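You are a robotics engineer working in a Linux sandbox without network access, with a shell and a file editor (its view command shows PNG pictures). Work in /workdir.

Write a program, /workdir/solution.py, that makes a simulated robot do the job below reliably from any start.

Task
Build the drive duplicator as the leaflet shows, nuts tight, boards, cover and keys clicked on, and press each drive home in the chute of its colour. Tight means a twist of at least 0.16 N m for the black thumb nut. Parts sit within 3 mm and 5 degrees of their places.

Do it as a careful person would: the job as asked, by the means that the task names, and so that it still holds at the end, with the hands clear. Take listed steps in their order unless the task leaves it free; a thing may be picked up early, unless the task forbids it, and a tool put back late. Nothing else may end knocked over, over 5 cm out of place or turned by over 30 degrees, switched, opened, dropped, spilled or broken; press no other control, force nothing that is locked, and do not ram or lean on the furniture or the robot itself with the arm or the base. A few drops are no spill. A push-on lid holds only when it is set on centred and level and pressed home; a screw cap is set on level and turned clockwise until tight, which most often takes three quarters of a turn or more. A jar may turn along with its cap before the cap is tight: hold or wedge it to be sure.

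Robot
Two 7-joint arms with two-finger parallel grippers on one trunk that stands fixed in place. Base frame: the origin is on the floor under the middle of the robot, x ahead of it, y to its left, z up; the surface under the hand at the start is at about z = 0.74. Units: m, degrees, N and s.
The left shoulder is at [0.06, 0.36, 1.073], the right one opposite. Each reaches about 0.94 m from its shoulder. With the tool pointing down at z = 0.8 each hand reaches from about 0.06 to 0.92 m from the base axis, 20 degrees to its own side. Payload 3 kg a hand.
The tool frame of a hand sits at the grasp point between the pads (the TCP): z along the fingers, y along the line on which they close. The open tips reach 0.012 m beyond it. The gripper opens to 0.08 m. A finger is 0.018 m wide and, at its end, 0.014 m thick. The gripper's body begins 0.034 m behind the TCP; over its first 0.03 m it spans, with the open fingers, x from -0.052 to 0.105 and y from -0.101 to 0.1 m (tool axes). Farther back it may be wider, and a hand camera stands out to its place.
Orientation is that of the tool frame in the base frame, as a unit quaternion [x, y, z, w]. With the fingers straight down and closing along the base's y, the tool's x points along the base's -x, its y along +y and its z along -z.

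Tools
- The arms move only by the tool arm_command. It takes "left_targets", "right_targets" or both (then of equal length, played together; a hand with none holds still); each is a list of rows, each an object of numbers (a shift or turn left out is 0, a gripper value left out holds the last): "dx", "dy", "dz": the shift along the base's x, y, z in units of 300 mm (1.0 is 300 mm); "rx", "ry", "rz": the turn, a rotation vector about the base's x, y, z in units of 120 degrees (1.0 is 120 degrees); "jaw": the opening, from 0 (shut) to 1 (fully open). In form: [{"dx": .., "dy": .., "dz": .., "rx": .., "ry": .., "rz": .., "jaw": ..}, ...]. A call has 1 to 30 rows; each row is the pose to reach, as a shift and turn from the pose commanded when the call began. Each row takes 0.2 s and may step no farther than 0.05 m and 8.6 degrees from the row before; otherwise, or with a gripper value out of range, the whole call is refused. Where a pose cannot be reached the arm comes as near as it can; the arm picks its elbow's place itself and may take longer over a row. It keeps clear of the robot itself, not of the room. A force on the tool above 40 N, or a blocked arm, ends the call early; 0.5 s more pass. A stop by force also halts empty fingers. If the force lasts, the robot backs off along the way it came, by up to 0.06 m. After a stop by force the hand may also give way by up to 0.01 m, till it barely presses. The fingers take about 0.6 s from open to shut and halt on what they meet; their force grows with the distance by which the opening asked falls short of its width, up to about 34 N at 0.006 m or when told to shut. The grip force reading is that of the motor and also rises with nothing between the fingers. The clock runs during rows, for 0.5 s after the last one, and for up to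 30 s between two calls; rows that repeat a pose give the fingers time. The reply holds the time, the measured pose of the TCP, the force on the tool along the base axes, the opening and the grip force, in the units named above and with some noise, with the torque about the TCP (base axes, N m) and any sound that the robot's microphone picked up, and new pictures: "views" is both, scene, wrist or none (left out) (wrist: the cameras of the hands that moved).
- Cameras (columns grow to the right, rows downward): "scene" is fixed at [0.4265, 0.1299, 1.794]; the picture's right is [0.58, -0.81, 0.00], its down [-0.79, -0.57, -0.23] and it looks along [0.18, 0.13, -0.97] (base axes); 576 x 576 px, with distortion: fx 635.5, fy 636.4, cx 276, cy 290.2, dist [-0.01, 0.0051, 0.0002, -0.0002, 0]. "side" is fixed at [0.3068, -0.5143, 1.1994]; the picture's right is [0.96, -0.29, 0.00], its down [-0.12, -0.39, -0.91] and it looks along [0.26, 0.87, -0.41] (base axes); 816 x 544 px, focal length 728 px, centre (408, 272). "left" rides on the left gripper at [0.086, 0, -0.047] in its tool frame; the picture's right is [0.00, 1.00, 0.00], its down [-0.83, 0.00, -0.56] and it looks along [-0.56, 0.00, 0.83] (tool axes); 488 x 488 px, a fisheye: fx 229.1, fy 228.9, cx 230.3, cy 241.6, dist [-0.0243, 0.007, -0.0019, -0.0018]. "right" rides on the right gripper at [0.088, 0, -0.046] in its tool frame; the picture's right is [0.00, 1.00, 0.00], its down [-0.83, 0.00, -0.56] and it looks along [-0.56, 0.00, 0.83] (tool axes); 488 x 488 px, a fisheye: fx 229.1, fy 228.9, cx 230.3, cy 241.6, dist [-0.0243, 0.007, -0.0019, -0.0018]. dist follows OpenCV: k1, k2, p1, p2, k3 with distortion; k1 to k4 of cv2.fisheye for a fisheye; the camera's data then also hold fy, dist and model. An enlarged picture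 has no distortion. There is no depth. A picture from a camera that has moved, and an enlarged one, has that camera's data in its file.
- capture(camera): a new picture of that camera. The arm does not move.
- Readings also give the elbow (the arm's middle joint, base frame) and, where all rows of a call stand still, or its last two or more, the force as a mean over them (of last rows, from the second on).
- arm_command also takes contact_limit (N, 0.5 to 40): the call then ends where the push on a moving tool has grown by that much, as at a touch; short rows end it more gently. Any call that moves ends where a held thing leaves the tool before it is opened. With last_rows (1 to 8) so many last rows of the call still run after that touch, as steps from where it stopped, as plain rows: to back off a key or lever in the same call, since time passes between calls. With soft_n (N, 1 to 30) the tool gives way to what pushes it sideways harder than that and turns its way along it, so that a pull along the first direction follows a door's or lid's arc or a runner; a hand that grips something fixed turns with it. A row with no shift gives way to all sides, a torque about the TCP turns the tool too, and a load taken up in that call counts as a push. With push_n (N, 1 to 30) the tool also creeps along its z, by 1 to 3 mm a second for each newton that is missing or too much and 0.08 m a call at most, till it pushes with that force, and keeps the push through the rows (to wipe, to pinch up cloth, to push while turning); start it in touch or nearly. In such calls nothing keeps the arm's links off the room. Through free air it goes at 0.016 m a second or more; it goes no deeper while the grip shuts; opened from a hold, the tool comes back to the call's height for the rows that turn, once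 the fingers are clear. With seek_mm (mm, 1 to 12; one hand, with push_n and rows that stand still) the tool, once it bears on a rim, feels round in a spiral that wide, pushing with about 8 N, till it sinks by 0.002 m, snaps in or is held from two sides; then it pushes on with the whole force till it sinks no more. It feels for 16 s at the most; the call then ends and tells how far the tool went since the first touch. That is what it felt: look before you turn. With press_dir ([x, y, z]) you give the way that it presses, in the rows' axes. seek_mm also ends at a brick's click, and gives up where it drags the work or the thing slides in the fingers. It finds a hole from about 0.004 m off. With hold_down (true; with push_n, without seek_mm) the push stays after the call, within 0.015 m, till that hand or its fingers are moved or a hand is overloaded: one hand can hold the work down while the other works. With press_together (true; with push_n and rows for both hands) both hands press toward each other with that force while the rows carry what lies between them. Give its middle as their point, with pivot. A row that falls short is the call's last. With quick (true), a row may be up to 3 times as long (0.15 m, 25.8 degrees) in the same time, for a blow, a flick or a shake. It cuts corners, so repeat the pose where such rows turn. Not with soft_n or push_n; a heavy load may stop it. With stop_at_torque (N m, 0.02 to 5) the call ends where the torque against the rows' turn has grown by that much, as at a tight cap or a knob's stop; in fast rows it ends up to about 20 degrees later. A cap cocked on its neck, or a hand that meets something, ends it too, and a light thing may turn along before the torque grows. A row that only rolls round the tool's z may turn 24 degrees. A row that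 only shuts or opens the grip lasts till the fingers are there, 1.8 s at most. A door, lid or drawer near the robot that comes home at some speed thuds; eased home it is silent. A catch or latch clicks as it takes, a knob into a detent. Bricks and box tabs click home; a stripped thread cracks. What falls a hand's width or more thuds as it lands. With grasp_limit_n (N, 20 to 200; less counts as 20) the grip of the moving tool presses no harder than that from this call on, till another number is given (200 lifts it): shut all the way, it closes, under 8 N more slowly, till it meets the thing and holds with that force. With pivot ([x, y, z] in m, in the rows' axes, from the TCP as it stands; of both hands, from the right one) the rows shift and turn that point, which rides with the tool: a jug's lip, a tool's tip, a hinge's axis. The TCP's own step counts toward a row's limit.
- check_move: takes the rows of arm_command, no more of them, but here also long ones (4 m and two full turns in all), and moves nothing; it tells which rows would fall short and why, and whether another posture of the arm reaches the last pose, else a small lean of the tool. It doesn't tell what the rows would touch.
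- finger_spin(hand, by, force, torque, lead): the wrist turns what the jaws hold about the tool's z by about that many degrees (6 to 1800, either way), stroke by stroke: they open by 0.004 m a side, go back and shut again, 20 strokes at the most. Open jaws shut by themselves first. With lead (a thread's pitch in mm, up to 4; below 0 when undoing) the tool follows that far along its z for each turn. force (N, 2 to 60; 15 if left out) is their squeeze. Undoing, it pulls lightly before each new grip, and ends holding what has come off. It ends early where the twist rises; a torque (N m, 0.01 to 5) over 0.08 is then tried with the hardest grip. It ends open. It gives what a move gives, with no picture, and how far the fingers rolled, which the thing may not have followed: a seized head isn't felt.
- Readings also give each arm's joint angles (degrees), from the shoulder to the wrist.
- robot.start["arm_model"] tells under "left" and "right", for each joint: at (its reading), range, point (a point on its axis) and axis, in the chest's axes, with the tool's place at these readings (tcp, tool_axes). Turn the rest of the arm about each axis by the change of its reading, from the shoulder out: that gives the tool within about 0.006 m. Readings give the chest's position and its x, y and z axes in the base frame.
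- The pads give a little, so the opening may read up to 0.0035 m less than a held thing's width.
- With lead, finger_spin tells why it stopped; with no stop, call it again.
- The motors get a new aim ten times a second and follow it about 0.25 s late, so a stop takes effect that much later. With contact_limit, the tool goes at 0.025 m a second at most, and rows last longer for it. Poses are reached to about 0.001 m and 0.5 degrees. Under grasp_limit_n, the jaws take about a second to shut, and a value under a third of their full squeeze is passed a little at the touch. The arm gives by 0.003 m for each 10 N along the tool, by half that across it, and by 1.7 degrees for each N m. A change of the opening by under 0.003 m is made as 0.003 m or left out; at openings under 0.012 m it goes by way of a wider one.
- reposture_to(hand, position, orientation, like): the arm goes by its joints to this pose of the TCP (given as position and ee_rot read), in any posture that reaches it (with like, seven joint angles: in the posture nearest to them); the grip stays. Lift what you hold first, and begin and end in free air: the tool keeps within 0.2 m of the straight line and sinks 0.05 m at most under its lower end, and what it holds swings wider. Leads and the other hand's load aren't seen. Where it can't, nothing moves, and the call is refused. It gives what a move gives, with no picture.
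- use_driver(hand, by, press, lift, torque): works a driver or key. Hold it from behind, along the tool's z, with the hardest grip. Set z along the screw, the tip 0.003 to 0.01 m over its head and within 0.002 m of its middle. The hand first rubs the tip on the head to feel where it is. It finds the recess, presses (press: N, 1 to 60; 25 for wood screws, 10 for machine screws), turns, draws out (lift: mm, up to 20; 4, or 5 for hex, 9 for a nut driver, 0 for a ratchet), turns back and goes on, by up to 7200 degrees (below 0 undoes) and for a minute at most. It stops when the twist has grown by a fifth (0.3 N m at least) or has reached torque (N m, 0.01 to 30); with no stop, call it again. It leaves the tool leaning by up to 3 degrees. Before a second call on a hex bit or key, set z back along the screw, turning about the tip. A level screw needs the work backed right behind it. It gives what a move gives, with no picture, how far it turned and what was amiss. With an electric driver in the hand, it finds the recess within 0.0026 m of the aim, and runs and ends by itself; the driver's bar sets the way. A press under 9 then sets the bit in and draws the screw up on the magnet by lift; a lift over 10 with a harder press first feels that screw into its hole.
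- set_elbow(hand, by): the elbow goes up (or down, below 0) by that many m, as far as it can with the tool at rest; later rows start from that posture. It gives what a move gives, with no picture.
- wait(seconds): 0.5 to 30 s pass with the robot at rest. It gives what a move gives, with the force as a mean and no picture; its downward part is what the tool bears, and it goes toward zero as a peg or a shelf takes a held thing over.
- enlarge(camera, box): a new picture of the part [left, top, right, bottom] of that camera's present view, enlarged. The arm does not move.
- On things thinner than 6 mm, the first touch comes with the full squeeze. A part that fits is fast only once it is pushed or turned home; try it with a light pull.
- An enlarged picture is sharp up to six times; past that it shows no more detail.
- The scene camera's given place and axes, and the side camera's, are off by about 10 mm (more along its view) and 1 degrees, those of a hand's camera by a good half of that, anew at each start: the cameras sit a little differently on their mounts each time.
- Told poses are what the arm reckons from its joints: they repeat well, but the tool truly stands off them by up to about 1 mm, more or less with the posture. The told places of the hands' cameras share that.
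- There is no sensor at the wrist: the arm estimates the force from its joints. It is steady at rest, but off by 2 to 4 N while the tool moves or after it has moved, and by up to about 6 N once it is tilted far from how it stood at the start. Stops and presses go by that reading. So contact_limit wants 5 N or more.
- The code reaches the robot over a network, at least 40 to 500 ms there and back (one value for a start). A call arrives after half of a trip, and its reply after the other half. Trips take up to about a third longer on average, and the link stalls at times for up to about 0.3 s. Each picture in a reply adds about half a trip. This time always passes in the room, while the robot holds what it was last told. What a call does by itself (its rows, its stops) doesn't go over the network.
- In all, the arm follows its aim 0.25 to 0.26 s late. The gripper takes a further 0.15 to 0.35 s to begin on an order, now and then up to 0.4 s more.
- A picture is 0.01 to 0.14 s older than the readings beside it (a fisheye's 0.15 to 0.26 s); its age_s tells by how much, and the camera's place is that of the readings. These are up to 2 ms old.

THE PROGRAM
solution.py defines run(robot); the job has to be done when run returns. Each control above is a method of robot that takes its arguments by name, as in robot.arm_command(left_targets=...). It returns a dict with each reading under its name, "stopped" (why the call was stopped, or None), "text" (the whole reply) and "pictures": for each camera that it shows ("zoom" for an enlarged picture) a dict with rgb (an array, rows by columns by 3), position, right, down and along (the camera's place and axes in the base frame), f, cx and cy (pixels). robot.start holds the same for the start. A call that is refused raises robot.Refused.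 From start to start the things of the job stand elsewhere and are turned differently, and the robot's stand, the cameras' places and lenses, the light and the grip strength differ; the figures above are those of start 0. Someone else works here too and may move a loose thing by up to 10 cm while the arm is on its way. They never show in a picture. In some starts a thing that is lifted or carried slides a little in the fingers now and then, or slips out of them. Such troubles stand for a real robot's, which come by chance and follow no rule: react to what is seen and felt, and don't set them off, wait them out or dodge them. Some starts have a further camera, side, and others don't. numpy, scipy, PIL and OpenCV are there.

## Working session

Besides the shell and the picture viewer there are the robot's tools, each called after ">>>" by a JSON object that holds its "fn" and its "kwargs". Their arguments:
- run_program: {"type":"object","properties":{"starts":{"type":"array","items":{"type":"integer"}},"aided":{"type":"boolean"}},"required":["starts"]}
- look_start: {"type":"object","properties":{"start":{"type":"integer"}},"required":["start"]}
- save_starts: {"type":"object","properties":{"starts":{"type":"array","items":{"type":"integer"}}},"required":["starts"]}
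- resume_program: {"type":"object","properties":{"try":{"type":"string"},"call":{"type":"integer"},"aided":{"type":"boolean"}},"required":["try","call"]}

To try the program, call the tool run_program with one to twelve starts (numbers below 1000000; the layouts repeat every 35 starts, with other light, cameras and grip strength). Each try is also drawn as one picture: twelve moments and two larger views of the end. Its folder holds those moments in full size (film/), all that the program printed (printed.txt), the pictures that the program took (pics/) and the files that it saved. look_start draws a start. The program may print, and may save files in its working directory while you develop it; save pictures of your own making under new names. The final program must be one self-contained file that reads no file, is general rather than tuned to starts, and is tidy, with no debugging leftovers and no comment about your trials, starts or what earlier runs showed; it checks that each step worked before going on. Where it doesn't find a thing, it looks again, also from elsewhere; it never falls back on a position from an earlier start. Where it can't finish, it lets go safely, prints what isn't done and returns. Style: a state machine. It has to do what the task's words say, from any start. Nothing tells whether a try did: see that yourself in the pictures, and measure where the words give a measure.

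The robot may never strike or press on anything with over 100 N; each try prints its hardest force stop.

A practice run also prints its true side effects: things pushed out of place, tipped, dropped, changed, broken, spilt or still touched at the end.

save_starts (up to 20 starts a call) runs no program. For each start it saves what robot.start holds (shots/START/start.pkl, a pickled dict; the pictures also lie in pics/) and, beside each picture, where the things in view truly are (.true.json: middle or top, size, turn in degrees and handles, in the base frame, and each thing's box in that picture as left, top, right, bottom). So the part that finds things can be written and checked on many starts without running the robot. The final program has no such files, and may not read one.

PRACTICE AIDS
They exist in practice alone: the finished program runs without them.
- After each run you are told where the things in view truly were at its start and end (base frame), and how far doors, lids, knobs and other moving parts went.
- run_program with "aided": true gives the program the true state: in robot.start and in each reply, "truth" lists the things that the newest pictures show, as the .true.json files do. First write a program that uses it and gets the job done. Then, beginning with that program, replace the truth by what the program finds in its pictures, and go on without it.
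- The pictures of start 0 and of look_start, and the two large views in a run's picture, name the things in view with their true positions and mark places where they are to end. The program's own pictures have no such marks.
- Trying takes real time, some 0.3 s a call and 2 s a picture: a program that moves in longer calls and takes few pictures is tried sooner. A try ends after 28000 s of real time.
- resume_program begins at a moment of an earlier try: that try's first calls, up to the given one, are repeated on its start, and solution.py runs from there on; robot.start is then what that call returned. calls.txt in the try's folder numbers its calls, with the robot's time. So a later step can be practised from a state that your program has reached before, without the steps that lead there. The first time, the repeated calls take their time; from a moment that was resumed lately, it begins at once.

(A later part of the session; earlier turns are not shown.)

```bash
cd /workdir && cat src/a_core.py src/d_fit.py src/g_hand.py
```

```text
import contextlib
import copy
import functools
import math
import re

import cv2
import numpy as np
from scipy.optimize import least_squares
from scipy.spatial import cKDTree
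from scipy.spatial.distance import cdist
from scipy.spatial.transform import Rotation

cv2.setNumThreads(1)

MM = 0.001
HANDS = ("left", "right")
UP = np.array([0.0, 0.0, 1.0])
TABLE = 0.74
NO_POINTS = np.zeros((0, 3))
OPEN = 80 * MM
TONES = np.array([[0.3, 0.5, 0.2], [0.6, -0.6, 0], [0.25, 0.25, -0.5]], np.float32)
PLATE_TONES = np.array([5.18, -0.03, -0.03])


# ---------------------------------------------------------------- poses

def pose(p=(0, 0, 0), R=None):
    T = np.eye(4)
    T[:3, 3] = p
    if R is not None:
        T[:3, :3] = R
    return T


def place(x=0.0, y=0.0, z=0.0, yaw=0.0):
    """An upright pose, given in mm and degrees."""
    return pose(np.array([x, y, z]) * MM, rot_z(yaw))


def rot(v):
    return cv2.Rodrigues(np.asarray(v, float))[0]


def rot_x(deg):
    return rot([math.radians(deg), 0, 0])


def rot_y(deg):
    return rot([0, math.radians(deg), 0])


def rot_z(deg):
    return rot([0, 0, math.radians(deg)])


def rotvec(R):
    return Rotation.from_matrix(R[:3, :3]).as_rotvec()


def inv(T):
    return pose(-T[:3, :3].T @ T[:3, 3], T[:3, :3].T)


def apply(T, points):
    return np.asarray(points, float) @ T[:3, :3].T + T[:3, 3]


def shifted(T, d):
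    return pose(T[:3, 3] + d, T[:3, :3])


def yaw_of(T):
    return math.degrees(math.atan2(T[1, 0] - T[0, 1], T[0, 0] + T[1, 1]))


def wrap(deg):
    return (deg + 180) % 360 - 180


def unit(v):
    return v / (np.linalg.norm(v, axis=-1, keepdims=True) + 1e-12)


def angle_between(A, B):
    return math.degrees(np.linalg.norm(rotvec(A[:3, :3].T @ B[:3, :3])))


def blend(A, B, s):
    turn = rotvec(B[:3, :3] @ A[:3, :3].T)
    return pose(A[:3, 3] + s * (B[:3, 3] - A[:3, 3]), rot(s * turn) @ A[:3, :3])


DOWN = np.diag([-1.0, 1.0, -1.0])


def tool_down(yaw, pitch=0.0):
    """Fingers down, turned by yaw; a positive pitch swings the tips away from the camera's side."""
    return rot_z(yaw) @ rot_y(-pitch) @ DOWN


# ---------------------------------------------------------------- pictures

class View:
    """A picture with its camera. T is the camera's pose in the base frame."""

    def __init__(self, picture):
        self.rgb = np.ascontiguousarray(picture["rgb"])
        axes = np.array([picture["right"], picture["down"], picture["along"]], float).T
        u, _, vt = np.linalg.svd(axes)
        self.told = pose(picture["position"], u @ vt)
        self.T = self.told.copy()
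        self.f = np.array([picture["f"], picture.get("fy", picture["f"])], float)
        self.c = np.array([picture["cx"], picture["cy"]], float)
        self.model = picture.get("model")
        self.dist = np.array(picture["dist"], float) if self.model else None
        self.size = np.array(self.rgb.shape[1::-1])
        self.screens, self.mask, self.grey = [], None, PLATE_TONES

    def pixels(self, q):
        """Pixels of points that are given in the camera's frame."""
        q = np.asarray(q, float)
        if self.model == "fisheye":
            r = np.hypot(q[..., 0], q[..., 1]) + 1e-12
            t = np.arctan2(r, q[..., 2])
            k = self.dist
            s = t * t
            xy = q[..., :2] * (t * (1 + s * (k[0] + s * (k[1] + s * (k[2] + s * k[3])))) / r)[..., None]
        else:
            xy = q[..., :2] / np.maximum(q[..., 2:], 1e-6)
            if self.model:
                k1, k2, p1, p2, k3 = self.dist
                x, y = xy[..., 0], xy[..., 1]
                s = np.minimum(x * x + y * y, 4.0)
                g = 1 + s * (k1 + s * (k2 + s * k3))
                xy = np.stack([x * g + 2 * p1 * x * y + p2 * (s + 2 * x * x),
                               y * g + p1 * (s + 2 * y * y) + 2 * p2 * x * y], -1)
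        return xy * self.f + self.c

    def project(self, points):
        return self.pixels((np.asarray(points, float) - self.T[:3, 3]) @ self.T[:3, :3])

    def rays(self, uv):
        """Directions in the base frame along which these pixels look."""
        xy = (np.asarray(uv, float) - self.c) / self.f
        if self.model == "fisheye":
            r = np.linalg.norm(xy, axis=-1, keepdims=True) + 1e-12
            t, k = r.copy(), self.dist
            for _ in range(8):
                s = t * t
                t = r / (1 + s * (k[0] + s * (k[1] + s * (k[2] + s * k[3]))))
            q = np.concatenate([xy / r * np.sin(t), np.cos(t)], -1)
        else:
            q = np.concatenate([xy, np.ones_like(xy[..., :1])], -1)
            for _ in range(4 if self.model else 0):
                q[..., :2] += xy - (self.pixels(q) - self.c) / self.f
        return unit(q) @ self.T[:3, :3].T

    def on_plane(self, uv, z):
        d = self.rays(uv)
        return self.T[:3, 3] + d * ((z - self.T[2, 3]) / d[..., 2])[..., None]

    def inside(self, uv, margin=2):
        return np.all((uv >= margin) & (uv <= self.size - 1 - margin), -1)
# ---------------------------------------------------------------- fitting a shape to the edges in pictures

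def tones(rgb):
    """Brightness and two colour channels in which a step counts alike in light and in shade."""
    return cv2.transform(np.log(rgb.astype(np.float32) + 14), TONES)


def total(image):
    return cv2.transform(image, np.ones((1, image.shape[2]), np.float32))


def sample(image, uv):
    flat = np.ascontiguousarray(uv, np.float32).reshape(-1, uv.shape[-2] if uv.ndim > 2 else 1, 2)
    parts = [cv2.remap(image, flat[i:i + 30000], None, cv2.INTER_LINEAR, borderMode=cv2.BORDER_REPLICATE)
             for i in range(0, len(flat), 30000)]
    return np.concatenate(parts).reshape(uv.shape[:-1] + image.shape[2:])


@functools.lru_cache(maxsize=14)
def smoothed(view, sigma):
    return tones(cv2.GaussianBlur(view.rgb.astype(np.float32), (0, 0), sigma))


def directions(image, faint):
    """The direction of the edge in each pixel, as cosine and sine of twice its angle, short where it is faint."""
    gx, gy = (cv2.Sobel(image, cv2.CV_32F, *order, scale=1 / 8) for order in ((1, 0), (0, 1)))
    a, b = total(gx * gx - gy * gy), 2 * total(gx * gy)
    length = cv2.magnitude(a, b) + np.float32(faint ** 2)
    return cv2.merge([a / length, b / length])


@functools.lru_cache(maxsize=8)
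def edge_directions(view, sigma):
    return directions(smoothed(view, sigma), 0.03 / sigma)


class Outline:
    """The edge points of a shape at the pose T that one view shows, less those behind other things."""

    def __init__(self, view, shape, T, screens=(), most=420):
        eye = view.T[:3, 3]
        index, points = shape.visible(apply(inv(T), eye))
        world = apply(T, points)
        uv = view.project(world)
        step = view.project(world + 0.2 * MM * shape.along[index] @ T[:3, :3].T) - uv
        scale = view.f[0] * MM / np.linalg.norm(world - eye, axis=1)
        keep = view.inside(uv, 4) & (np.linalg.norm(step, axis=1) > 0.05 * scale)
        keep &= (world - eye) @ view.T[:3, 2] > 0
        for other, at, grow in list(screens) + view.screens:
            back = inv(at)
            keep[keep] = ~other.hides(apply(back, world[keep]), apply(back, eye), grow)
        keep = np.flatnonzero(keep)
        if len(keep) > most:
            keep = keep[np.linspace(0, len(keep) - 1, most).astype(int)]
        self.view, self.index, self.points, self.uv = view, index[keep], points[keep], uv[keep]
        self.weight = shape.weight[self.index]
        self.along = unit(step[keep])
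        self.normal = self.along[:, ::-1] * [1, -1]
        self.scale = float(np.median(scale[keep])) if len(keep) else 1.0

    def steps(self, reach):
        """The strength of the picture's steps across each edge point, up to reach pixels to either side."""
        gap = max(0.5, reach / 14)
        image = smoothed(self.view, 0.7 if gap < 1 else 1.4)
        offsets = np.arange(-math.ceil(reach / gap) - 2, math.ceil(reach / gap) + 3) * gap
        line = self.uv[:, None] + offsets[:, None] * self.normal[:, None]
        wide = np.clip(0.3 * self.scale, 1.0, 2.0)
        profile = sum(sample(image, line + k * wide * self.along[:, None]) for k in (-1, 0, 1)) / 3
        return offsets[2:-2], np.linalg.norm(profile[:, 3:-1] + 0.5 * profile[:, 4:]
                                             - profile[:, 1:-3] - 0.5 * profile[:, :-4], axis=2) / (2 * gap)

    def match(self, reach):
        """Finds the step nearest to each edge point; a point without one gets no trust."""
        offsets, strength = self.steps(reach)
        floor = 1.5 * np.percentile(strength, 30) + 0.004
        peak = np.zeros(strength.shape, bool)
        peak[:, 1:-1] = (strength[:, 1:-1] >= strength[:, :-2]) & (strength[:, 1:-1] > strength[:, 2:])
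        clear = np.maximum(strength - floor, 0)
        merit = peak * clear / (clear + 0.05) * np.exp(-1.2 * (offsets / reach) ** 2)
        k = np.clip(merit.argmax(1), 1, len(offsets) - 2)
        n = np.arange(len(k))
        before, at, after = strength[n, k - 1], strength[n, k], strength[n, k + 1]
        fine = np.clip(0.5 * (before - after) / np.minimum(before - 2 * at + after, -1e-9), -0.5, 0.5)
        self.reach, self.offset = reach, offsets[k] + fine * (offsets[1] - offsets[0])
        self.found = self.uv + self.offset[:, None] * self.normal
        self.trust = (merit[n, k] > 0) * clear[n, k] / (clear[n, k] + 0.012)
        return self

    def misses(self, T):
        return np.sum((self.view.project(apply(T, self.points)) - self.found) * self.normal, 1)

    def support(self):
        """The share of the edge points that have a step in the picture right on them."""
        near = np.abs(self.offset) < 0.7 + 0.25 * self.scale
        return float(np.sum(self.weight * near * np.minimum(1, 2 * self.trust))), float(np.sum(self.weight))


def twist(x):
    """The pose for a shift in mm and a turn in degrees."""
    return pose(np.asarray(x[:3]) * MM, rot(np.radians(x[3:6])))


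def untwist(T):
    return np.r_[T[:3, 3] / MM, np.degrees(rotvec(T))]


def adjust(sights, x, spread, reaches, screens=()):
    """Changes the numbers x until in each sight (view, shape, placing) the shape lies on the view's edges.

    placing(x, view) gives the shape's pose, spread how far each number may be from nought, and reaches how
    far (mm) each round looks for an edge. Gives the numbers and the share of the edges that were found."""
    stiff = np.diag(1 / np.asarray(spread, float) ** 2)
    for reach in tuple(reaches) + (None,):
        outlines = [(Outline(view, shape, placing(x, view), screens), placing) for view, shape, placing in sights]
        outlines = [(o.match(max(2.0, (reach or 0.5) * o.scale)), placing) for o, placing in outlines
                    if len(o.index) >= 8]
        if not outlines:
            return x, 0.0
        for _ in range(3 if reach else 0):
            normal, pull = stiff.copy(), stiff @ x
            for o, placing in outlines:
                r = o.misses(placing(x, o.view))
                J = np.stack([o.misses(placing(x + 0.02 * e, o.view)) - r for e in np.eye(len(x))], 1) / 0.02
                w = o.weight * o.trust / (1 + (r / (0.3 * o.reach)) ** 2) ** 2
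                w *= min(1.0, 24 / len(r)) / (0.25 ** 2 + (0.06 * o.scale) ** 2)
                normal += J.T @ (J * w[:, None])
                pull += J.T @ (w * r)
            x = x - np.linalg.solve(normal, pull)
    found, sought = np.sum([o.support() for o, _ in outlines], 0)
    return x, found / sought


def fit(views, shape, T, spread, reaches=(2.0, 1.0, 0.5, 0.4), screens=(), prior=None):
    """The shape's pose, sought from T on, and its share of edges found.

    spread tells how far it may be from prior, in mm and degrees along the shape's own axes."""
    pivot, back = pose(shape.middle), pose(-shape.middle)
    frame = (T if prior is None else prior) @ pivot
    sights = [(view, shape, lambda x, _: frame @ twist(x) @ back) for view in views]
    x, support = adjust(sights, untwist(inv(frame) @ T @ pivot), spread, reaches, screens)
    return frame @ twist(x) @ back, support


def lattice(axes, reach, step):
    """Shifts of up to reach mm along two axes."""
    n = np.arange(-round(reach / step), round(reach / step) + 1) * step * MM
    return np.stack(np.meshgrid(n, n), -1).reshape(-1, 2) @ np.asarray(axes, float)


def sweep(views, shape, poses, shifts, screens=(), count=3):
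    """Tries each pose at each shift, and gives the few at which the pictures' edges run most like the shape's."""
    found = []
    for T in poses:
        score, weight = np.zeros(len(shifts)), 1e-6
        for view in views:
            o = Outline(view, shape, T, screens, 200)
            if len(o.index) < 8:
                continue
            sigma = 0.7 if o.scale < 2 else 1.4 if o.scale < 5 else 2.8
            world = apply(T, o.points)
            slope = np.stack([view.project(world + 2 * MM * e) - o.uv for e in np.eye(3)], 1) / (2 * MM)
            edges = sample(edge_directions(view, sigma), o.uv[:, None] + shifts @ slope)
            x, y = o.normal.T
            score += np.einsum("nkc,nc->k", edges, np.stack([x * x - y * y, 2 * x * y], 1) * o.weight[:, None])
            weight += o.weight.sum()
        found.append((score.max() / weight, shifted(T, shifts[score.argmax()])))
    return [T for _, T in sorted(found, key=lambda f: -f[0])[:count]]


def best_fit(views, shape, poses, spread, reaches=(1.5, 1.0, 0.5, 0.4), screens=()):
    return max((fit(views, shape, T, spread, reaches, screens) for T in poses), key=lambda found: found[1])
# ---------------------------------------------------------------- one hand with its camera

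def finger_shape():
    """One finger, standing on its side: x away from the other finger, y along the tool's z."""
    s = Shape()
    s.solids.append(Solid([(0, -45), (27, -45), (14, 12), (0, 12)], -10.5, 10.5))
    return s.done()


def palm_shape():
    s = Shape()
    s.solids.append(Solid(rectangle(-20, 20, -102, 102), -110, -34))
    return s.done()


def pads_shape():
    """The edges of the black pads that the camera sees when the fingers are open."""
    s, front = Shape(0.7), (1, 0, 0)
    s.solids = PALM.solids
    for side in (-1, 1):
        s.edge((8.8, side * 49, -3.5), (8.8, side * 49, 8), front, front)
        s.edge((8.8, side * 41, 9.3), (8.8, side * 48, 9.3), front, front)
        s.edge((7.5, side * 48.8, -5), (-7, side * 48.8, -5), -UP, -UP)
        s.edge((-8.8, side * 41, -5.25), (-8.8, side * 47.5, -5.25), -UP, -UP)
    return s.done()


GIVE = 0.4 * MM
TOUCH = 7.0
FINGER, PALM = finger_shape(), palm_shape()
PADS = pads_shape()
FINGER_AXES = np.array([[0.0, 0, 1], [1, 0, 0], [0, 1, 0]])


class Trouble(Exception):
    """A step did not go as it should."""


class Hand:
    def __init__(self, robot, name, readings):
        self.robot, self.name, self.readings = robot, name, readings
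        self.arm = Arm(name, robot.start)
        self.lens = View(robot.start["pictures"][name])
        self.mount = inv(self.pose) @ self.lens.told
        self.fix, self.grey, self.levels = np.eye(4), PLATE_TONES, [TABLE]
        self.aim, self.jaw = self.pose, OPEN
        self.thing, self.grip, self.hold, self.clicks = None, None, None, 0

    def read(self, what):
        return np.array(self.readings[self.name + "_" + what], float)

    @property
    def pose(self):
        return pose(self.read("position"), Rotation.from_quat(self.read("ee_rot")).as_matrix())

    @property
    def posture(self):
        return self.read("joint angles")

    @property
    def width(self):
        return float(self.read("grip_width"))

    @property
    def load(self):
        return (self.thing.kind.shape, self.hold) if self.thing else None

    def call(self, control, **arguments):
        try:
            reply = getattr(self.robot, control)(**arguments)
        except self.robot.Refused as refusal:
            raise Trouble(f"{control} was refused: {refusal}")
        self.readings.update(reply)
        self.clicks += len(re.findall(r"heard:.*(snap|click)", reply["text"]))
        return reply

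    def move(self, *goals, step=30 * MM, turn=7.0, rest=0, **options):
        """Goes straight through these poses; a number among them is an opening. Gives why it stopped short, or None."""
        path = [(self.aim, self.jaw)]
        for goal in goals:
            start, jaw = path[-1]
            if np.ndim(goal):
                length = np.linalg.norm(goal[:3, 3] - start[:3, 3])
                n = math.ceil(max(length / step, angle_between(start, goal) / turn, 0.1))
                path += [(blend(start, goal, (i + 1) / n), jaw) for i in range(n)]
            else:
                path.append((start, float(np.clip(goal, 0, OPEN))))
        path = path[1:] + path[-1:] * rest
        for first in range(0, len(path), 30):
            rows = []
            for T, self.jaw in path[first:first + 30]:
                numbers = np.r_[(T[:3, 3] - self.aim[:3, 3]) / 0.3, np.degrees(rotvec(T @ inv(self.aim))) / 120,
                                self.jaw / OPEN]
                rows.append(dict(zip(("dx", "dy", "dz", "rx", "ry", "rz", "jaw"), numbers.tolist())))
            stopped = self.call("arm_command", **{self.name + "_targets": rows}, **options)["stopped"]
            self.aim = self.pose if stopped or "push_n" in options else T
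            if stopped:
                return stopped
        return None

    def lift(self, by, **options):
        return self.move(shifted(self.aim, by * UP), **options)

    def descend(self, T):
        """Goes level to above the pose T, and gently down to it. Gives why it stopped short, or None."""
        above = shifted(T, max(0.0, self.aim[2, 3] - T[2, 3]) * UP)
        return self.move(above) or self.move(T, step=4 * MM, contact_limit=TOUCH)

    def push(self, force):
        """Presses down harder and harder, until a click or this force, and eases off again.

        The arm gives outward under the load, so its aim is led inward as it goes down."""
        start, idle, depth = self.aim, self.read("ft_force")[2], 0.0
        down = 0.28 * unit((self.arm.shoulder - start[:3, 3]) * [1, 1, 0]) - UP
        while not self.clicks and depth < 35 * MM:
            missing = force - (self.read("ft_force")[2] - np.clip(idle, -3, 3))
            depth += np.clip(missing, 1, 12) * GIVE
            if self.move(shifted(start, depth * down), step=2 * MM, rest=2) or missing < 1:
                break
        self.move(pose(self.pose[:3, 3], start[:3, :3]), step=4 * MM, rest=1)

    def feel(self):
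        """Bears lightly on the part and feels round for the way in. The closing touch takes the push off."""
        self.move(rest=2, push_n=10, press_dir=[0, 0, -1], seek_mm=4)
        self.lift(-8 * MM, step=2 * MM, contact_limit=5)

    def twist(self, end, stroke, loose):
        """Grips, turns clockwise by stroke to the pose end, and opens. Gives the torque that then leaves the arm."""
        stopped = self.move(end @ place(yaw=-stroke), 0, end, turn=17, rest=2)
        held = self.read("moment")[2]
        self.move(loose, rest=2)
        return 0.0 if stopped else held - self.read("moment")[2]

    def swing(self, q):
        """Goes by the joints to the posture q. Gives why it stopped short, or None."""
        T = self.arm.chain(q)[2][0]
        stopped = self.call("reposture_to", hand=self.name, position=T[:3, 3].tolist(), like=list(map(float, q)),
                            orientation=Rotation.from_matrix(T[:3, :3]).as_quat().tolist())["stopped"]
        self.aim = self.pose
        return stopped

    def settle(self):
        self.call("wait", seconds=0.5)

    def view(self, picture):
        view = View(picture)
        view.T, view.tool, view.grey = view.told @ self.fix, view.told @ inv(self.mount), self.grey
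        view.screens = [(PALM, view.tool, MM)] + [
            (FINGER, view.tool @ place(yaw=yaw) @ pose((0, self.width / 2, 0), FINGER_AXES), 0.7 * MM) for yaw in HALF]
        self.aim = view.tool
        return view

    def capture(self):
        return self.view(self.call("capture", camera=self.name)["pictures"][self.name])

    def enlarge(self, middle, half):
        half = int(np.clip(half, 41, 170))
        x, y = np.clip(middle, half, self.lens.size - half).astype(int).tolist()
        return self.view(self.call("enlarge", camera=self.name, box=[x - half, y - half, x + half, y + half])
                         ["pictures"]["zoom"])

    def look(self, points, margin=6 * MM, widest=200):
        """Enlarged pictures that together show these points, none over widest pixels of the camera's own."""
        self.lens.T = self.pose @ self.mount @ self.fix
        uv = self.lens.project(points)
        edge = margin * self.lens.f[0] / np.linalg.norm(points - self.lens.T[:3, 3], axis=1).min()
        span = np.ptp(uv, axis=0) + 1
        tile = ((uv - uv.min(0)) / span * np.ceil(span / widest)).astype(int) @ [1, 100]
        return [self.enlarge((part.min(0) + part.max(0)) / 2, np.ptp(part, axis=0).max() / 2 + edge)
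                for part in (uv[tile == number] for number in np.unique(tile)) if len(part) > len(uv) / 30]
```

```bash
cd /workdir && cat dev/hooks.py dev/e10.py dev/ld.py dev/sv.py dev/feas2.py dev/sm.sh dev/e12.py dev/dr.py dev/t46.py
```

```text
import pickle, time, os
NAMES={'duplicator base':BASE,'orange drive chute':ORANGE_CHUTE,'teal drive chute':TEAL_CHUTE,'clamp bar':CLAMP,'connector board':CONNECTOR,'target drive':ORANGE_DRIVE,'source drive':TEAL_DRIVE,'black thumb nut':NUT,'switch board':SWITCH,'display module':DISPLAY,'switch cover':COVER,'white key cap':WHITE_KEY,'red key cap':RED_KEY,'yellow key cap':YELLOW_KEY}
def things_of(tr): return [Thing(NAMES[t['name']],pose([*t['centre'][:2],t['foot_top_z'][0]],rot_z(t['yaw']))) for t in tr if t['name'] in NAMES]
class DEV:
    n=0; calls=0; tag='x'; truth={}; log=open('log.txt','w'); t0=time.time(); seen=[]; keep=True; survey=True; all={}
def note(*a):
    print(*[np.round(x,2) if isinstance(x,np.ndarray) else ('%.2f'%x if isinstance(x,float) else x) for x in a],file=DEV.log,flush=True)
def extra(r):
    return ' | '.join(l for l in r['text'].split('\n') if l.strip() and not l.startswith(('left_','right_','chest','clock','left joints','right joints','stops so','hardest','stopped in')))
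_call=Hand.call
def call(self,control,**a):
    try: r=_call(self,control,**a)
    except Trouble as e:
        note('   REFUSED',control,str(e)[:200]); raise
    DEV.calls+=1
    if 'truth' in r:
        DEV.seen=r['truth']; DEV.all.update({(t['name'],round(t['centre'][0]*20),round(t['centre'][1]*20)):t for t in DEV.seen})
    if control not in('enlarge','capture','wait') and (DEV.tag!='tighten' or extra(r) or r['stopped']):
        o={k:v for k,v in a.items() if k not in('hand','position','orientation','like') and 'targets' not in k}
        note('   #%d %.1f %s %s'%(DEV.calls,r['clock'],self.name[0],control[:4]),o or '',np.round(self.pose[:3,3]*1000,1),'F',np.round(self.read('ft_force'),1),'w%.1f'%(self.width*1000),'g%.0f'%self.read('gripper_force'),extra(r)[:400],*(['STOP:',r['stopped'][:90]] if r['stopped'] else []))
    return r
Hand.call=call
_view=Hand.view
def view(self,picture):
    v=_view(self,picture); v.n=DEV.n
    if DEV.keep and (DEV.tag!='survey' or DEV.survey):
        pic=dict(picture); pic['rgb']=cv2.imencode('.webp',np.ascontiguousarray(pic['rgb']),[cv2.IMWRITE_WEBP_QUALITY,101 if DEV.keep=='exact' else 97])[1]
        pickle.dump(dict(tag=DEV.tag,cam=self.name,pic=pic,fix=self.fix,tool=v.tool,w=self.width,truth=DEV.seen,screens=[(s is PALM,T,g) for s,T,g in v.screens]),open('p%03d_%s.pkl'%(DEV.n,DEV.tag),'wb'))
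    DEV.n+=1
    return v
Hand.view=view

def true_pose(kind,T):
    c=[t for t in DEV.seen if NAMES.get(t['name']) is kind]
    if not c: return None
    m=apply(T,kind.shape.middle); t=min(c,key=lambda t:np.linalg.norm(np.subtract(t['centre'],m)))
    d=(np.r_[t['centre'][:2],t['foot_top_z'][0]]-np.r_[m[:2],T[2,3]])/MM
    y=0. if kind.round else min((wrap(t['yaw']-yaw_of(T)+u) for u in kind.turns),key=abs)
    return 'true-est %s y%.1f foot%.1f'%(np.round(d,1),y,(t['foot_top_z'][0]-TABLE)/MM)
def report(self,what,T,*a):
    note(' ',what,*a,true_pose(self.plan.thing.kind,T) or '',*(['base',true_pose(BASE,self.cell.base.T)] if what=='align' else []))
Job.report=report
def _wrap(name):
    f=getattr(Job,name)
    def g(self,*a):
        DEV.tag=name
        if name=='sight':
            p=self.plan; note('==',p.thing.kind.name,'->',self.seat.name if self.seat else 'spot',p.hand.name,'cost',float(p.cost),'w',p.grip.width*1e3,'at',(p.grip.T[:3,3]/MM).round(0),'z',p.grip.T[:3,2],'askew',round(angle_between(p.grip.T,p.grip.first)),'call',DEV.calls,'pic',DEV.n,'t %.0f'%(time.time()-DEV.t0))
        try: return f(self,*a)
        except Trouble as e:
            note('!! TROUBLE in',name,':',e); raise
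    g.__name__=name
    setattr(Job,name,g)
for _n in ('survey','choose','sight','pick','carry','set_down','align','insert','tighten','inspect','press','recover','put_aside','let_go','seat_part','review','finish','resurvey'):
    if hasattr(Job,_n): _wrap(_n)

import hashlib
KINDS={k.name:k for k in NAMES.values()}
def cache_file(st):
    return '/workdir/dev/cache/%s.pkl'%hashlib.md5(repr(np.round(np.r_[st['left_position'],st['right_position'],st['pictures']['scene']['position']],3).tolist()).encode()).hexdigest()[:10]
def cached_survey():
    _survey=Cell.survey
    def survey(self):
        st=self.hands[0].robot.start
        f=cache_file(st)
        if not os.path.exists(f):
            _survey(self)
            pickle.dump(dict(things=[(t.kind.name,t.T) for t in [self.base]+self.things],clutter=self.clutter,wall=self.wall,hands=[(h.fix,h.grey) for h in self.hands]),open(f,'wb'))
            return
        C=pickle.load(open(f,'rb')); self.base,*self.things=[Thing(KINDS[n],T) for n,T in C['things']]
        self.clutter,self.wall,self.surveyed=C['clutter'],C['wall'],True
        for h,(h.fix,h.grey) in zip(self.hands,C['hands']): pass
    Cell.survey=survey
def in_base(kind,T):
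    b=[t for t in DEV.seen if 'base' in t['name']]; c=[t for t in DEV.seen if NAMES.get(t['name']) is kind]
    if not b or not c: return ''
    t=min(c,key=lambda t:np.linalg.norm(np.subtract(t['centre'],T[:3,3]))); B=pose([*b[0]['centre'][:2],TABLE],rot_z(b[0]['yaw']))
    return 'inB %s y%.1f'%(np.round(apply(inv(B),[*t['centre'][:2],t['foot_top_z'][0]])/MM,1),wrap(t['yaw']-b[0]['yaw']))
def report(self,what,T,*a):
    k=self.thing.kind
    note(' ',what,*a,true_pose(k,T) or '',*(['base',true_pose(BASE,self.cell.base.T)] if what in('align','spin') else [in_base(k,T)] if what!='sight' else []))
Job.report=report

def spin(self,turned,stroke,held,tw,lag,end):
    more=[]
    if turned>2040:
        DEV.seen=self.hand.call("enlarge",camera=self.hand.name,box=[130,200,330,400]).get("truth",[])
        more=[[t["yaw"] for t in DEV.seen if "base" in t["name"]],[(t["yaw"],t["foot_top_z"][0]) for t in DEV.seen if ("nut" in t["name"] or "clamp" in t["name"]) and np.linalg.norm(np.subtract(t["centre"],end[:3,3]))<0.03]]
    note('  spin',turned,stroke,'held',float(held),'tw %.3f'%tw,'lag',float(lag),*more)
Job.spin=spin
_recover=Job.recover
def recover(self):
    k=self.thing.kind if self.thing else None; DEV.all={}
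    try: return _recover(self)
    finally:
        note('!! after recover:',[(t['name'],[round(c*1000) for c in t['centre']],t['yaw'],t['tilt']) for t in DEV.all.values() if NAMES.get(t['name']) is k or t['tilt']>3],'missing',[m.name for m in self.cell.missing()] if self.cell.base else '')
recover.__name__='recover'; Job.recover=recover
cached_survey()
import sys,glob,pickle
sys.path.insert(0,'/workdir/dev')
for _p in sorted(glob.glob('/workdir/src/*.py')):
    exec(compile(open(_p).read(),_p,'exec'))
from mont import mont
np.set_printoptions(precision=3,suppress=True,linewidth=170)
def recs(run,pat='*',start='*'):
    out=[]
    for f in sorted(glob.glob(f'/workdir/runs/{int(run):03d}_start{start}/p[0-9]*_{pat}.pkl')):
        r=pickle.load(open(f,'rb'))
        if r['pic']['rgb'].ndim<3: r['pic']['rgb']=cv2.imdecode(r['pic']['rgb'],1)
        r['v']=View(r['pic'])
        if 'fix' in r: r['v'].T=r['v'].told@r['fix']; r['v'].tool=r['tool']; r['v'].screens=[(PALM if a else FINGER,T,g) for a,T,g in r['screens']]
        r['tag']=r['tag']; r['n']=int(f.split('/')[-1][1:].split('_')[0]); out.append(r)
    return out
def bgr(v): return np.ascontiguousarray((v.rgb if hasattr(v,'rgb') else v)[...,::-1])
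def lab(im,t):
    im=im.copy(); cv2.putText(im,str(t),(3,14),0,0.5,(255,0,255),1); return im
def draw(v,items,im=None,match=False):
    im=bgr(v).copy() if im is None else im
    for shape,T,*scr in items:
        o=Outline(v,shape,T,scr[0] if scr else (),most=3000)
        if len(o.index)<1: continue
        o.match(max(2,0.5*o.scale))
        for u,f,t in zip(o.uv,o.offset,o.trust):
            ok=abs(f)<0.7+0.25*o.scale and t>0.3
            x,y=int(round(u[0])),int(round(u[1]))
            im[y:y+1,x:x+1]=(255,0,255) if ok else (0,255,255)
    return im
def ortho(v,T,x0,x1,y0,y1,z,res,grid=5,plane='xy'):
    xs=np.arange(x0,x1,res);ys=np.arange(y1,y0,-res);X,Y=np.meshgrid(xs,ys);Z=np.full(X.shape,z)
    G=np.stack({'xy':[X,Y,Z],'xz':[X,Z,Y],'yz':[Z,X,Y]}[plane],-1)*MM
    uv=v.project(apply(T,G)).astype(np.float32)
    im=cv2.remap(bgr(v),uv[...,0],uv[...,1],cv2.INTER_CUBIC)
    im=(255*(im/255.)**0.75).astype(np.uint8)
    if grid:
        for x in np.arange(math.ceil(x0/grid)*grid,x1,grid):
            for y in np.arange(math.ceil(y0/grid)*grid,y1,grid):
                cv2.drawMarker(im,(int(round((x-x0)/res)),int(round((y1-y)/res))),(255,0,255),cv2.MARKER_CROSS,3)
            if x%(2*grid)==0: cv2.putText(im,'%g'%x,(int((x-x0)/res)-8,im.shape[0]-3),0,0.4,(255,0,255),1)
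        for y in np.arange(math.ceil(y0/grid)*grid,y1,grid): cv2.putText(im,'%g'%y,(0,int((y1-y)/res)+4),0,0.4,(255,0,255),1)
    return im
def truthpose(r,name,k=0):
    t=[t for t in r['truth'] if t['name']==name][k]
    return pose([*t['centre'][:2],t['foot_top_z'][0]],rot_z(t['yaw']))
exec(open('/workdir/dev/feas2.py').read().split("if __name__")[0])
import hashlib
class St: pass
def stations_of(run,n):
    st=Fake(n).start
    C=pickle.load(open('/workdir/dev/cache/%s.pkl'%hashlib.md5(repr(np.round(np.r_[st['left_position'],st['right_position'],st['pictures']['scene']['position']],3).tolist()).encode()).hexdigest()[:10],'rb'))
    R=recs(run,'survey',n)[:72]; out=[]
    for k in range(0,72,12):
        s=St(); fix,grey=C['hands'][R[k]['cam']=='right']
        for r in R[k:k+12]: r['v'].T=r['v'].told@fix; r['v'].grey=grey
        s.wholes=[R[k+i]['v'] for i in (0,10,11)]; s.zooms=[r['v'] for r in R[k+1:k+10]]; out.append(s)
    return out,C
def true_things(n): return [Thing(NAMES[t['name']],pose([*t['centre'][:2],t['foot_top_z'][0]],rot_z(t['yaw']))) for t in truth(n) if t['name'] in NAMES]
exec(open('/workdir/dev/ld.py').read())
exec(open('/workdir/dev/truth.py').read())
import time
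NAMES={'duplicator base':BASE,'orange drive chute':ORANGE_CHUTE,'teal drive chute':TEAL_CHUTE,'clamp bar':CLAMP,'connector board':CONNECTOR,'target drive':ORANGE_DRIVE,'source drive':TEAL_DRIVE,'black thumb nut':NUT,'switch board':SWITCH,'display module':DISPLAY,'switch cover':COVER,'white key cap':WHITE_KEY,'red key cap':RED_KEY,'yellow key cap':YELLOW_KEY}
class Fake:
    class Refused(Exception): pass
    def __init__(s,n): s.start=pickle.load(open(f'/workdir/shots/{n}/start.pkl','rb'))
def make(n):
    cell=Cell(Fake(n))
    th=[Thing(NAMES[t['name']],pose([*t['centre'][:2],t['foot_top_z'][0]],rot_z(t['yaw']))) for t in truth(n) if t['name'] in NAMES]
    cell.base=[t for t in th if t.kind is BASE][0]; cell.things=[t for t in th if t.kind is not BASE]
    cell.surveyed=True
    ymax=max(apply(t.T,t.kind.shape.corners)[:,1].max() for t in th)
    cell.wall=min(w for w in (.52,.572,.622,.672,9) if w>ymax)+.028
    cell.clutter=np.vstack([apply(t.T,RACK.skin()) for t in cell.things if t.kind.shape is DRIVE])
    import hashlib,os
    st=cell.hands[0].robot.start
    f='/workdir/dev/cache/%s.pkl'%hashlib.md5(repr(np.round(np.r_[st['left_position'],st['right_position'],st['pictures']['scene']['position']],3).tolist()).encode()).hexdigest()[:10]
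    if os.path.exists(f):
        C=pickle.load(open(f,'rb')); K={k.name:k for k in NAMES.values()}; est=[Thing(K[n],T) for n,T in C['things']]
        for t in th:
            c=[e for e in est if e.kind is t.kind]
            if not c: print('   survey missed',t.kind.name); continue
            e=min(c,key=lambda e:np.linalg.norm(e.T[:3,3]-t.T[:3,3]))
            if not alike(t.kind,e.T,t.T,5*MM,4): print('   survey off',t.kind.name,(e.T[:3,3]-t.T[:3,3])*1e3,yaw_of(e.T)-yaw_of(t.T))
        cell.base,*cell.things=est; cell.clutter,cell.wall=C['clutter'],C['wall']; cell.cached=True
        if cell.missing(): print('   missing',[k.name for k in cell.missing()])
    return cell
def why(cell,th,T,rise,picking):
    res=[]
    for a in cell.approaches(th,T,rise,picking):
        for i,g in enumerate(a.grips):
            for j in range(len(a.places)):
                if a.costs[i,j]<np.inf:
                    c,X=a.hand.arm.spheres(a.postures[i,j]); o=a.obstacles
                    l=o.links(c[0]); h=min(o.hand(shifted(X[0],u*rise*UP),g.opening if picking else g.width+RELEASE) for u in (0,.15,.4,.7,1))
                    res.append((min(l,h),l,h,a,i,j))
    res.sort(key=lambda r:-r[0])
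    print('   ','pick' if picking else 'put',th.kind.name,T[:2,3],'yaw %.0f'%yaw_of(T),'far',[round(float(np.linalg.norm((h.arm.shoulder-T[:3,3])[:2])),3) for h in cell.hands],'n',len(res),'ok',sum(r[0]>LEAST_ROOM for r in res))
    for m,l,h,a,i,j in res[:2]:
        g=a.grips[i]; c,X=a.hand.arm.spheres(a.postures[i,j]); rooms=[]
        for o in cell.things+[cell.base]:
            ob=Obstacles(apply(o.T,o.kind.shape.skin),0,9); rooms.append((min(ob.links(c[0]),ob.hand(X[0],g.opening)),o.kind.name))
        ob=Obstacles(NO_POINTS,0,cell.wall); rooms.append((min(ob.links(c[0]),ob.hand(X[0],g.opening)),'wall'))
        ob=Obstacles(cell.clutter,0,9); rooms.append((min(ob.links(c[0]),ob.hand(X[0],g.opening)),'rack'))
        print('       %s links %.0f hand %.0f'%(a.hand.name,l*1e3,h*1e3),(g.T[:3,3]/MM).round(0),'w%.0f'%(g.width*1e3),X[0][:3,2].round(2),[(n,round(r*1e3)) for r,n in sorted(rooms)[:2]])
def go(n,verbose=False):
    cell=make(n); out=[]
    for step in LEAFLET:
        seats=[s for s in step if any(t.kind is s.kind and not t.seat for t in cell.things)]
        while seats:
            t0=time.time(); plan,seat=cell.plan(seats)
            if not plan:
                for th in cell.things:
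                    if th.kind is seats[0].kind and not th.seat:
                        why(cell,th,th.T,HOVER,True); why(cell,th,shifted(cell.base.T@seats[0].T,seats[0].rest*UP),seats[0].entry-seats[0].rest+10*MM,False)
                out.append('FAIL:'+seats[0].name.replace(' ','_')); s=seats.pop(0)
                c=[t for t in cell.things if t.kind is s.kind and not t.seat]
                if c: c[0].T,c[0].seat=cell.base.T@s.T,s
                continue
            th=plan.thing
            if verbose: print(th.kind.name,'->',seat.name if seat else 'spot',plan.hand.name,'%.1f'%plan.cost,(plan.grip.T[:3,3]/MM).round(0),plan.grip.T[:3,2].round(2),plan.grip.askew,plan.grip.width,'%.1fs'%(time.time()-t0))
            if plan.cost>6 or not seat: out.append('%s%s:%.0f%s'%('' if seat else '~',th.kind.name.replace(' ','_'),plan.cost,'/%d'%angle_between(plan.grip.T,plan.grip.first) if plan.grip.askew else ''))
            if seat:
                T=cell.base.T@seat.T
                th.T,th.seat=min((T@place(yaw=u) for u in seat.kind.turns),key=lambda T:angle_between(T,plan.goal)),seat; seats.remove(seat)
                if seat.kind.presses:
                    ways=cell.approaches(th,shifted(th.T,seat.rest*UP),20*MM,grips=th.kind.presses)
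                    if not cheapest(th,ways,ways): out.append('NOPRESS:'+seat.name.replace(' ','_'))
            else: th.T,th.relays=plan.goal,th.relays+1
    print(n,'base',cell.base.T[:2,3].round(2),'%.0f'%yaw_of(cell.base.T),'wall %.2f'%cell.wall,'*' if hasattr(cell,'cached') else '',' '.join(out),flush=True)
if __name__=='__main__':
    v=sys.argv[1]=='v'
    for n in sys.argv[1+v:]: go(int(n),v)
#!/bin/bash
# usage: sm.sh run start : one line per move and trouble
f=/workdir/runs/$(printf %03d $1)_start$2/log.txt
grep -E "^==|^!!|TROUBLE|passed its limit|blocked|REFUSED" $f | sed -E "s/ +/ /g; s/\[ /[/g; s/ \]/]/g; s/ z \[[^]]*\]//; s/ call .* pic/ p/; s/ t [0-9]+$//; s/ askew 0//; s/ -> /:/; s/ (board|bar)//g; s/thumb //g" | cut -c1-${3:-110}
cached_survey()
def sync(cell,hand):
    r=hand.call('capture',camera='scene'); seen=r['truth']; out={}
    for th in cell.things:
        c=[t for t in seen if NAMES.get(t['name']) is th.kind]
        others=[o for o in cell.things if o.kind is th.kind and o is not th]
        c=[t for t in c if not any(np.linalg.norm(np.subtract(t['centre'][:2],o.T[:2,3]))<0.008 for o in others)]
        if c:
            t=min(c,key=lambda t:np.linalg.norm(np.subtract(t['centre'][:2],th.T[:2,3]))); out[th]=t
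            if th.kind.shape is not DRIVE: th.T=pose([*t['centre'][:2],TABLE],rot_z(t['yaw']))
    return out
def close_views(cell,th,t):
    c=np.array(t['centre']); hand=cell.hands[0 if c[1]>-0.05 else 1]; r=np.linalg.norm(th.kind.shape.corners[:,:2],axis=1).max()
    P=cell.viewpoints(hand,c,0.17+r,0,35)
    for q in P[:1]+P[len(P)//2:][:1]:
        cell.travel(hand,q); hand.move(40*MM); hand.settle(); DEV.tag='close'
        hand.look(c+r*np.array([(1,1,0),(1,-1,0),(-1,1,0),(-1,-1,0)])*0.8,8*MM)
    DEV.tag='over'; note('   over pics from',DEV.n); cell.overview([(hand,c[:2]+(0.02,0.02))])
def run(robot):
    job=Job(robot); cell=job.cell; cell.survey(); rng=np.random.default_rng(int(abs(cell.base.T[0,3])*1e5))
    order=[t for k in (DISPLAY,WHITE_KEY,RED_KEY,NUT,CLAMP,COVER,CONNECTOR,SWITCH,ORANGE_CHUTE) for t in cell.things if t.kind is k]
    for th in order:
        for rep in range(3):
            try:
                plan=cell.aside(th)
                if not plan: note('@@ no plan',th.kind.name); break
                job.plan,job.seat,job.hand,job.thing=plan,None,plan.hand,th; hand=plan.hand
                job.sight(); job.pick(); DEV.tag='drop'
                h=rng.uniform(45,110); a=rng.uniform(0,360); d=rot_z(a)@[0.04,0,0]
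                over=shifted(plan.goal@inv(hand.hold),h*MM*UP)
                cell.go_over(hand,shifted(over,-1.2*d),plan.last); hand.move(shifted(over,-1.2*d))
                hand.thing=None; th.T=plan.goal
                hand.move(hand.width+5*MM,shifted(over,d+0.02*UP),step=rng.uniform(8,25)*MM)
                hand.call('wait',seconds=2); hand.lift(0.08); hand.move(40*MM)
                t=sync(cell,hand).get(th)
                if t is None:
                    cell.park(hand); t=sync(cell,hand).get(th)
                if t is None: note('@@ lost',th.kind.name); cell.things.remove(th); break
                note('@@',th.kind.name,'h %.0f'%h,'tilt',t['tilt'],'centre',t['centre'],'yaw',t['yaw'],'z',t['foot_top_z'],'went %.0f'%(1e3*np.linalg.norm(np.subtract(t['centre'][:2],plan.goal[:2,3]))),'pic',DEV.n)
                if t['tilt']>3 or t['foot_top_z'][0]>TABLE+0.003:
                    close_views(cell,th,t); break
            except Trouble as e:
                note('@@ trouble',th.kind.name,e); hand.thing=None; hand.move(OPEN); hand.lift(0.05); sync(cell,hand)
    DEV.tag='over'; note('   last survey from',DEV.n); cell.overview(cell.all_spots())
exec(open('/workdir/dev/ld.py').read())
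def drive_cases():
    for d,c,rs in pickle.load(open('/tmp/drives.pkl','rb')):
        vs=[]
        for r in rs:
            r['pic']['rgb']=cv2.imdecode(r['pic']['rgb'],1); v=View(r['pic']); v.T=v.told@r['fix']; v.tool=r['tool']; v.screens=[(PALM if a else FINGER,T,g) for a,T,g in r['screens']]; vs.append(v)
        names={'teal':'source drive','orange':'target drive'}
        t=[t for t in rs[0]['truth'] if t['name']==names[c]]
        if not t or t[0]['tilt']>3: continue
        T=truthpose(rs[0],names[c]); other=[(DRIVE,truthpose(rs[0],n),0.5*MM) for n in names.values() if n!=names[c] and any(t['name']==n for t in rs[0]['truth'])]
        yield d,c,vs,T,other
exec(open('/workdir/dev/dr.py').read())
ims=[]
for d,c,vs,T0,scr in drive_cases():
    T,s=measure(vs,DRIVE,T0,scr,6); T2,s2=measure(vs,DRIVE,T0@place(yaw=180),scr,6)
    print(d,c,len(vs),'%.2f %.2f'%(s,s2),untwist(inv(T0)@T).round(1))
    v=max(vs,key=lambda v:v.inside(v.project(apply(T,DRIVE.point[DRIVE.point[:,2]>0.14]))).sum())
    ims.append(lab(ortho(v,T,-55,55,-20,20,145,0.37,0),d[:3]+d[9:]+c[0]))
ims+=[ims[0]*0]*(-len(ims)%4)
cv2.imwrite('v/a.png',np.vstack([np.hstack(ims[i:i+4]) for i in range(0,len(ims),4)]))
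```

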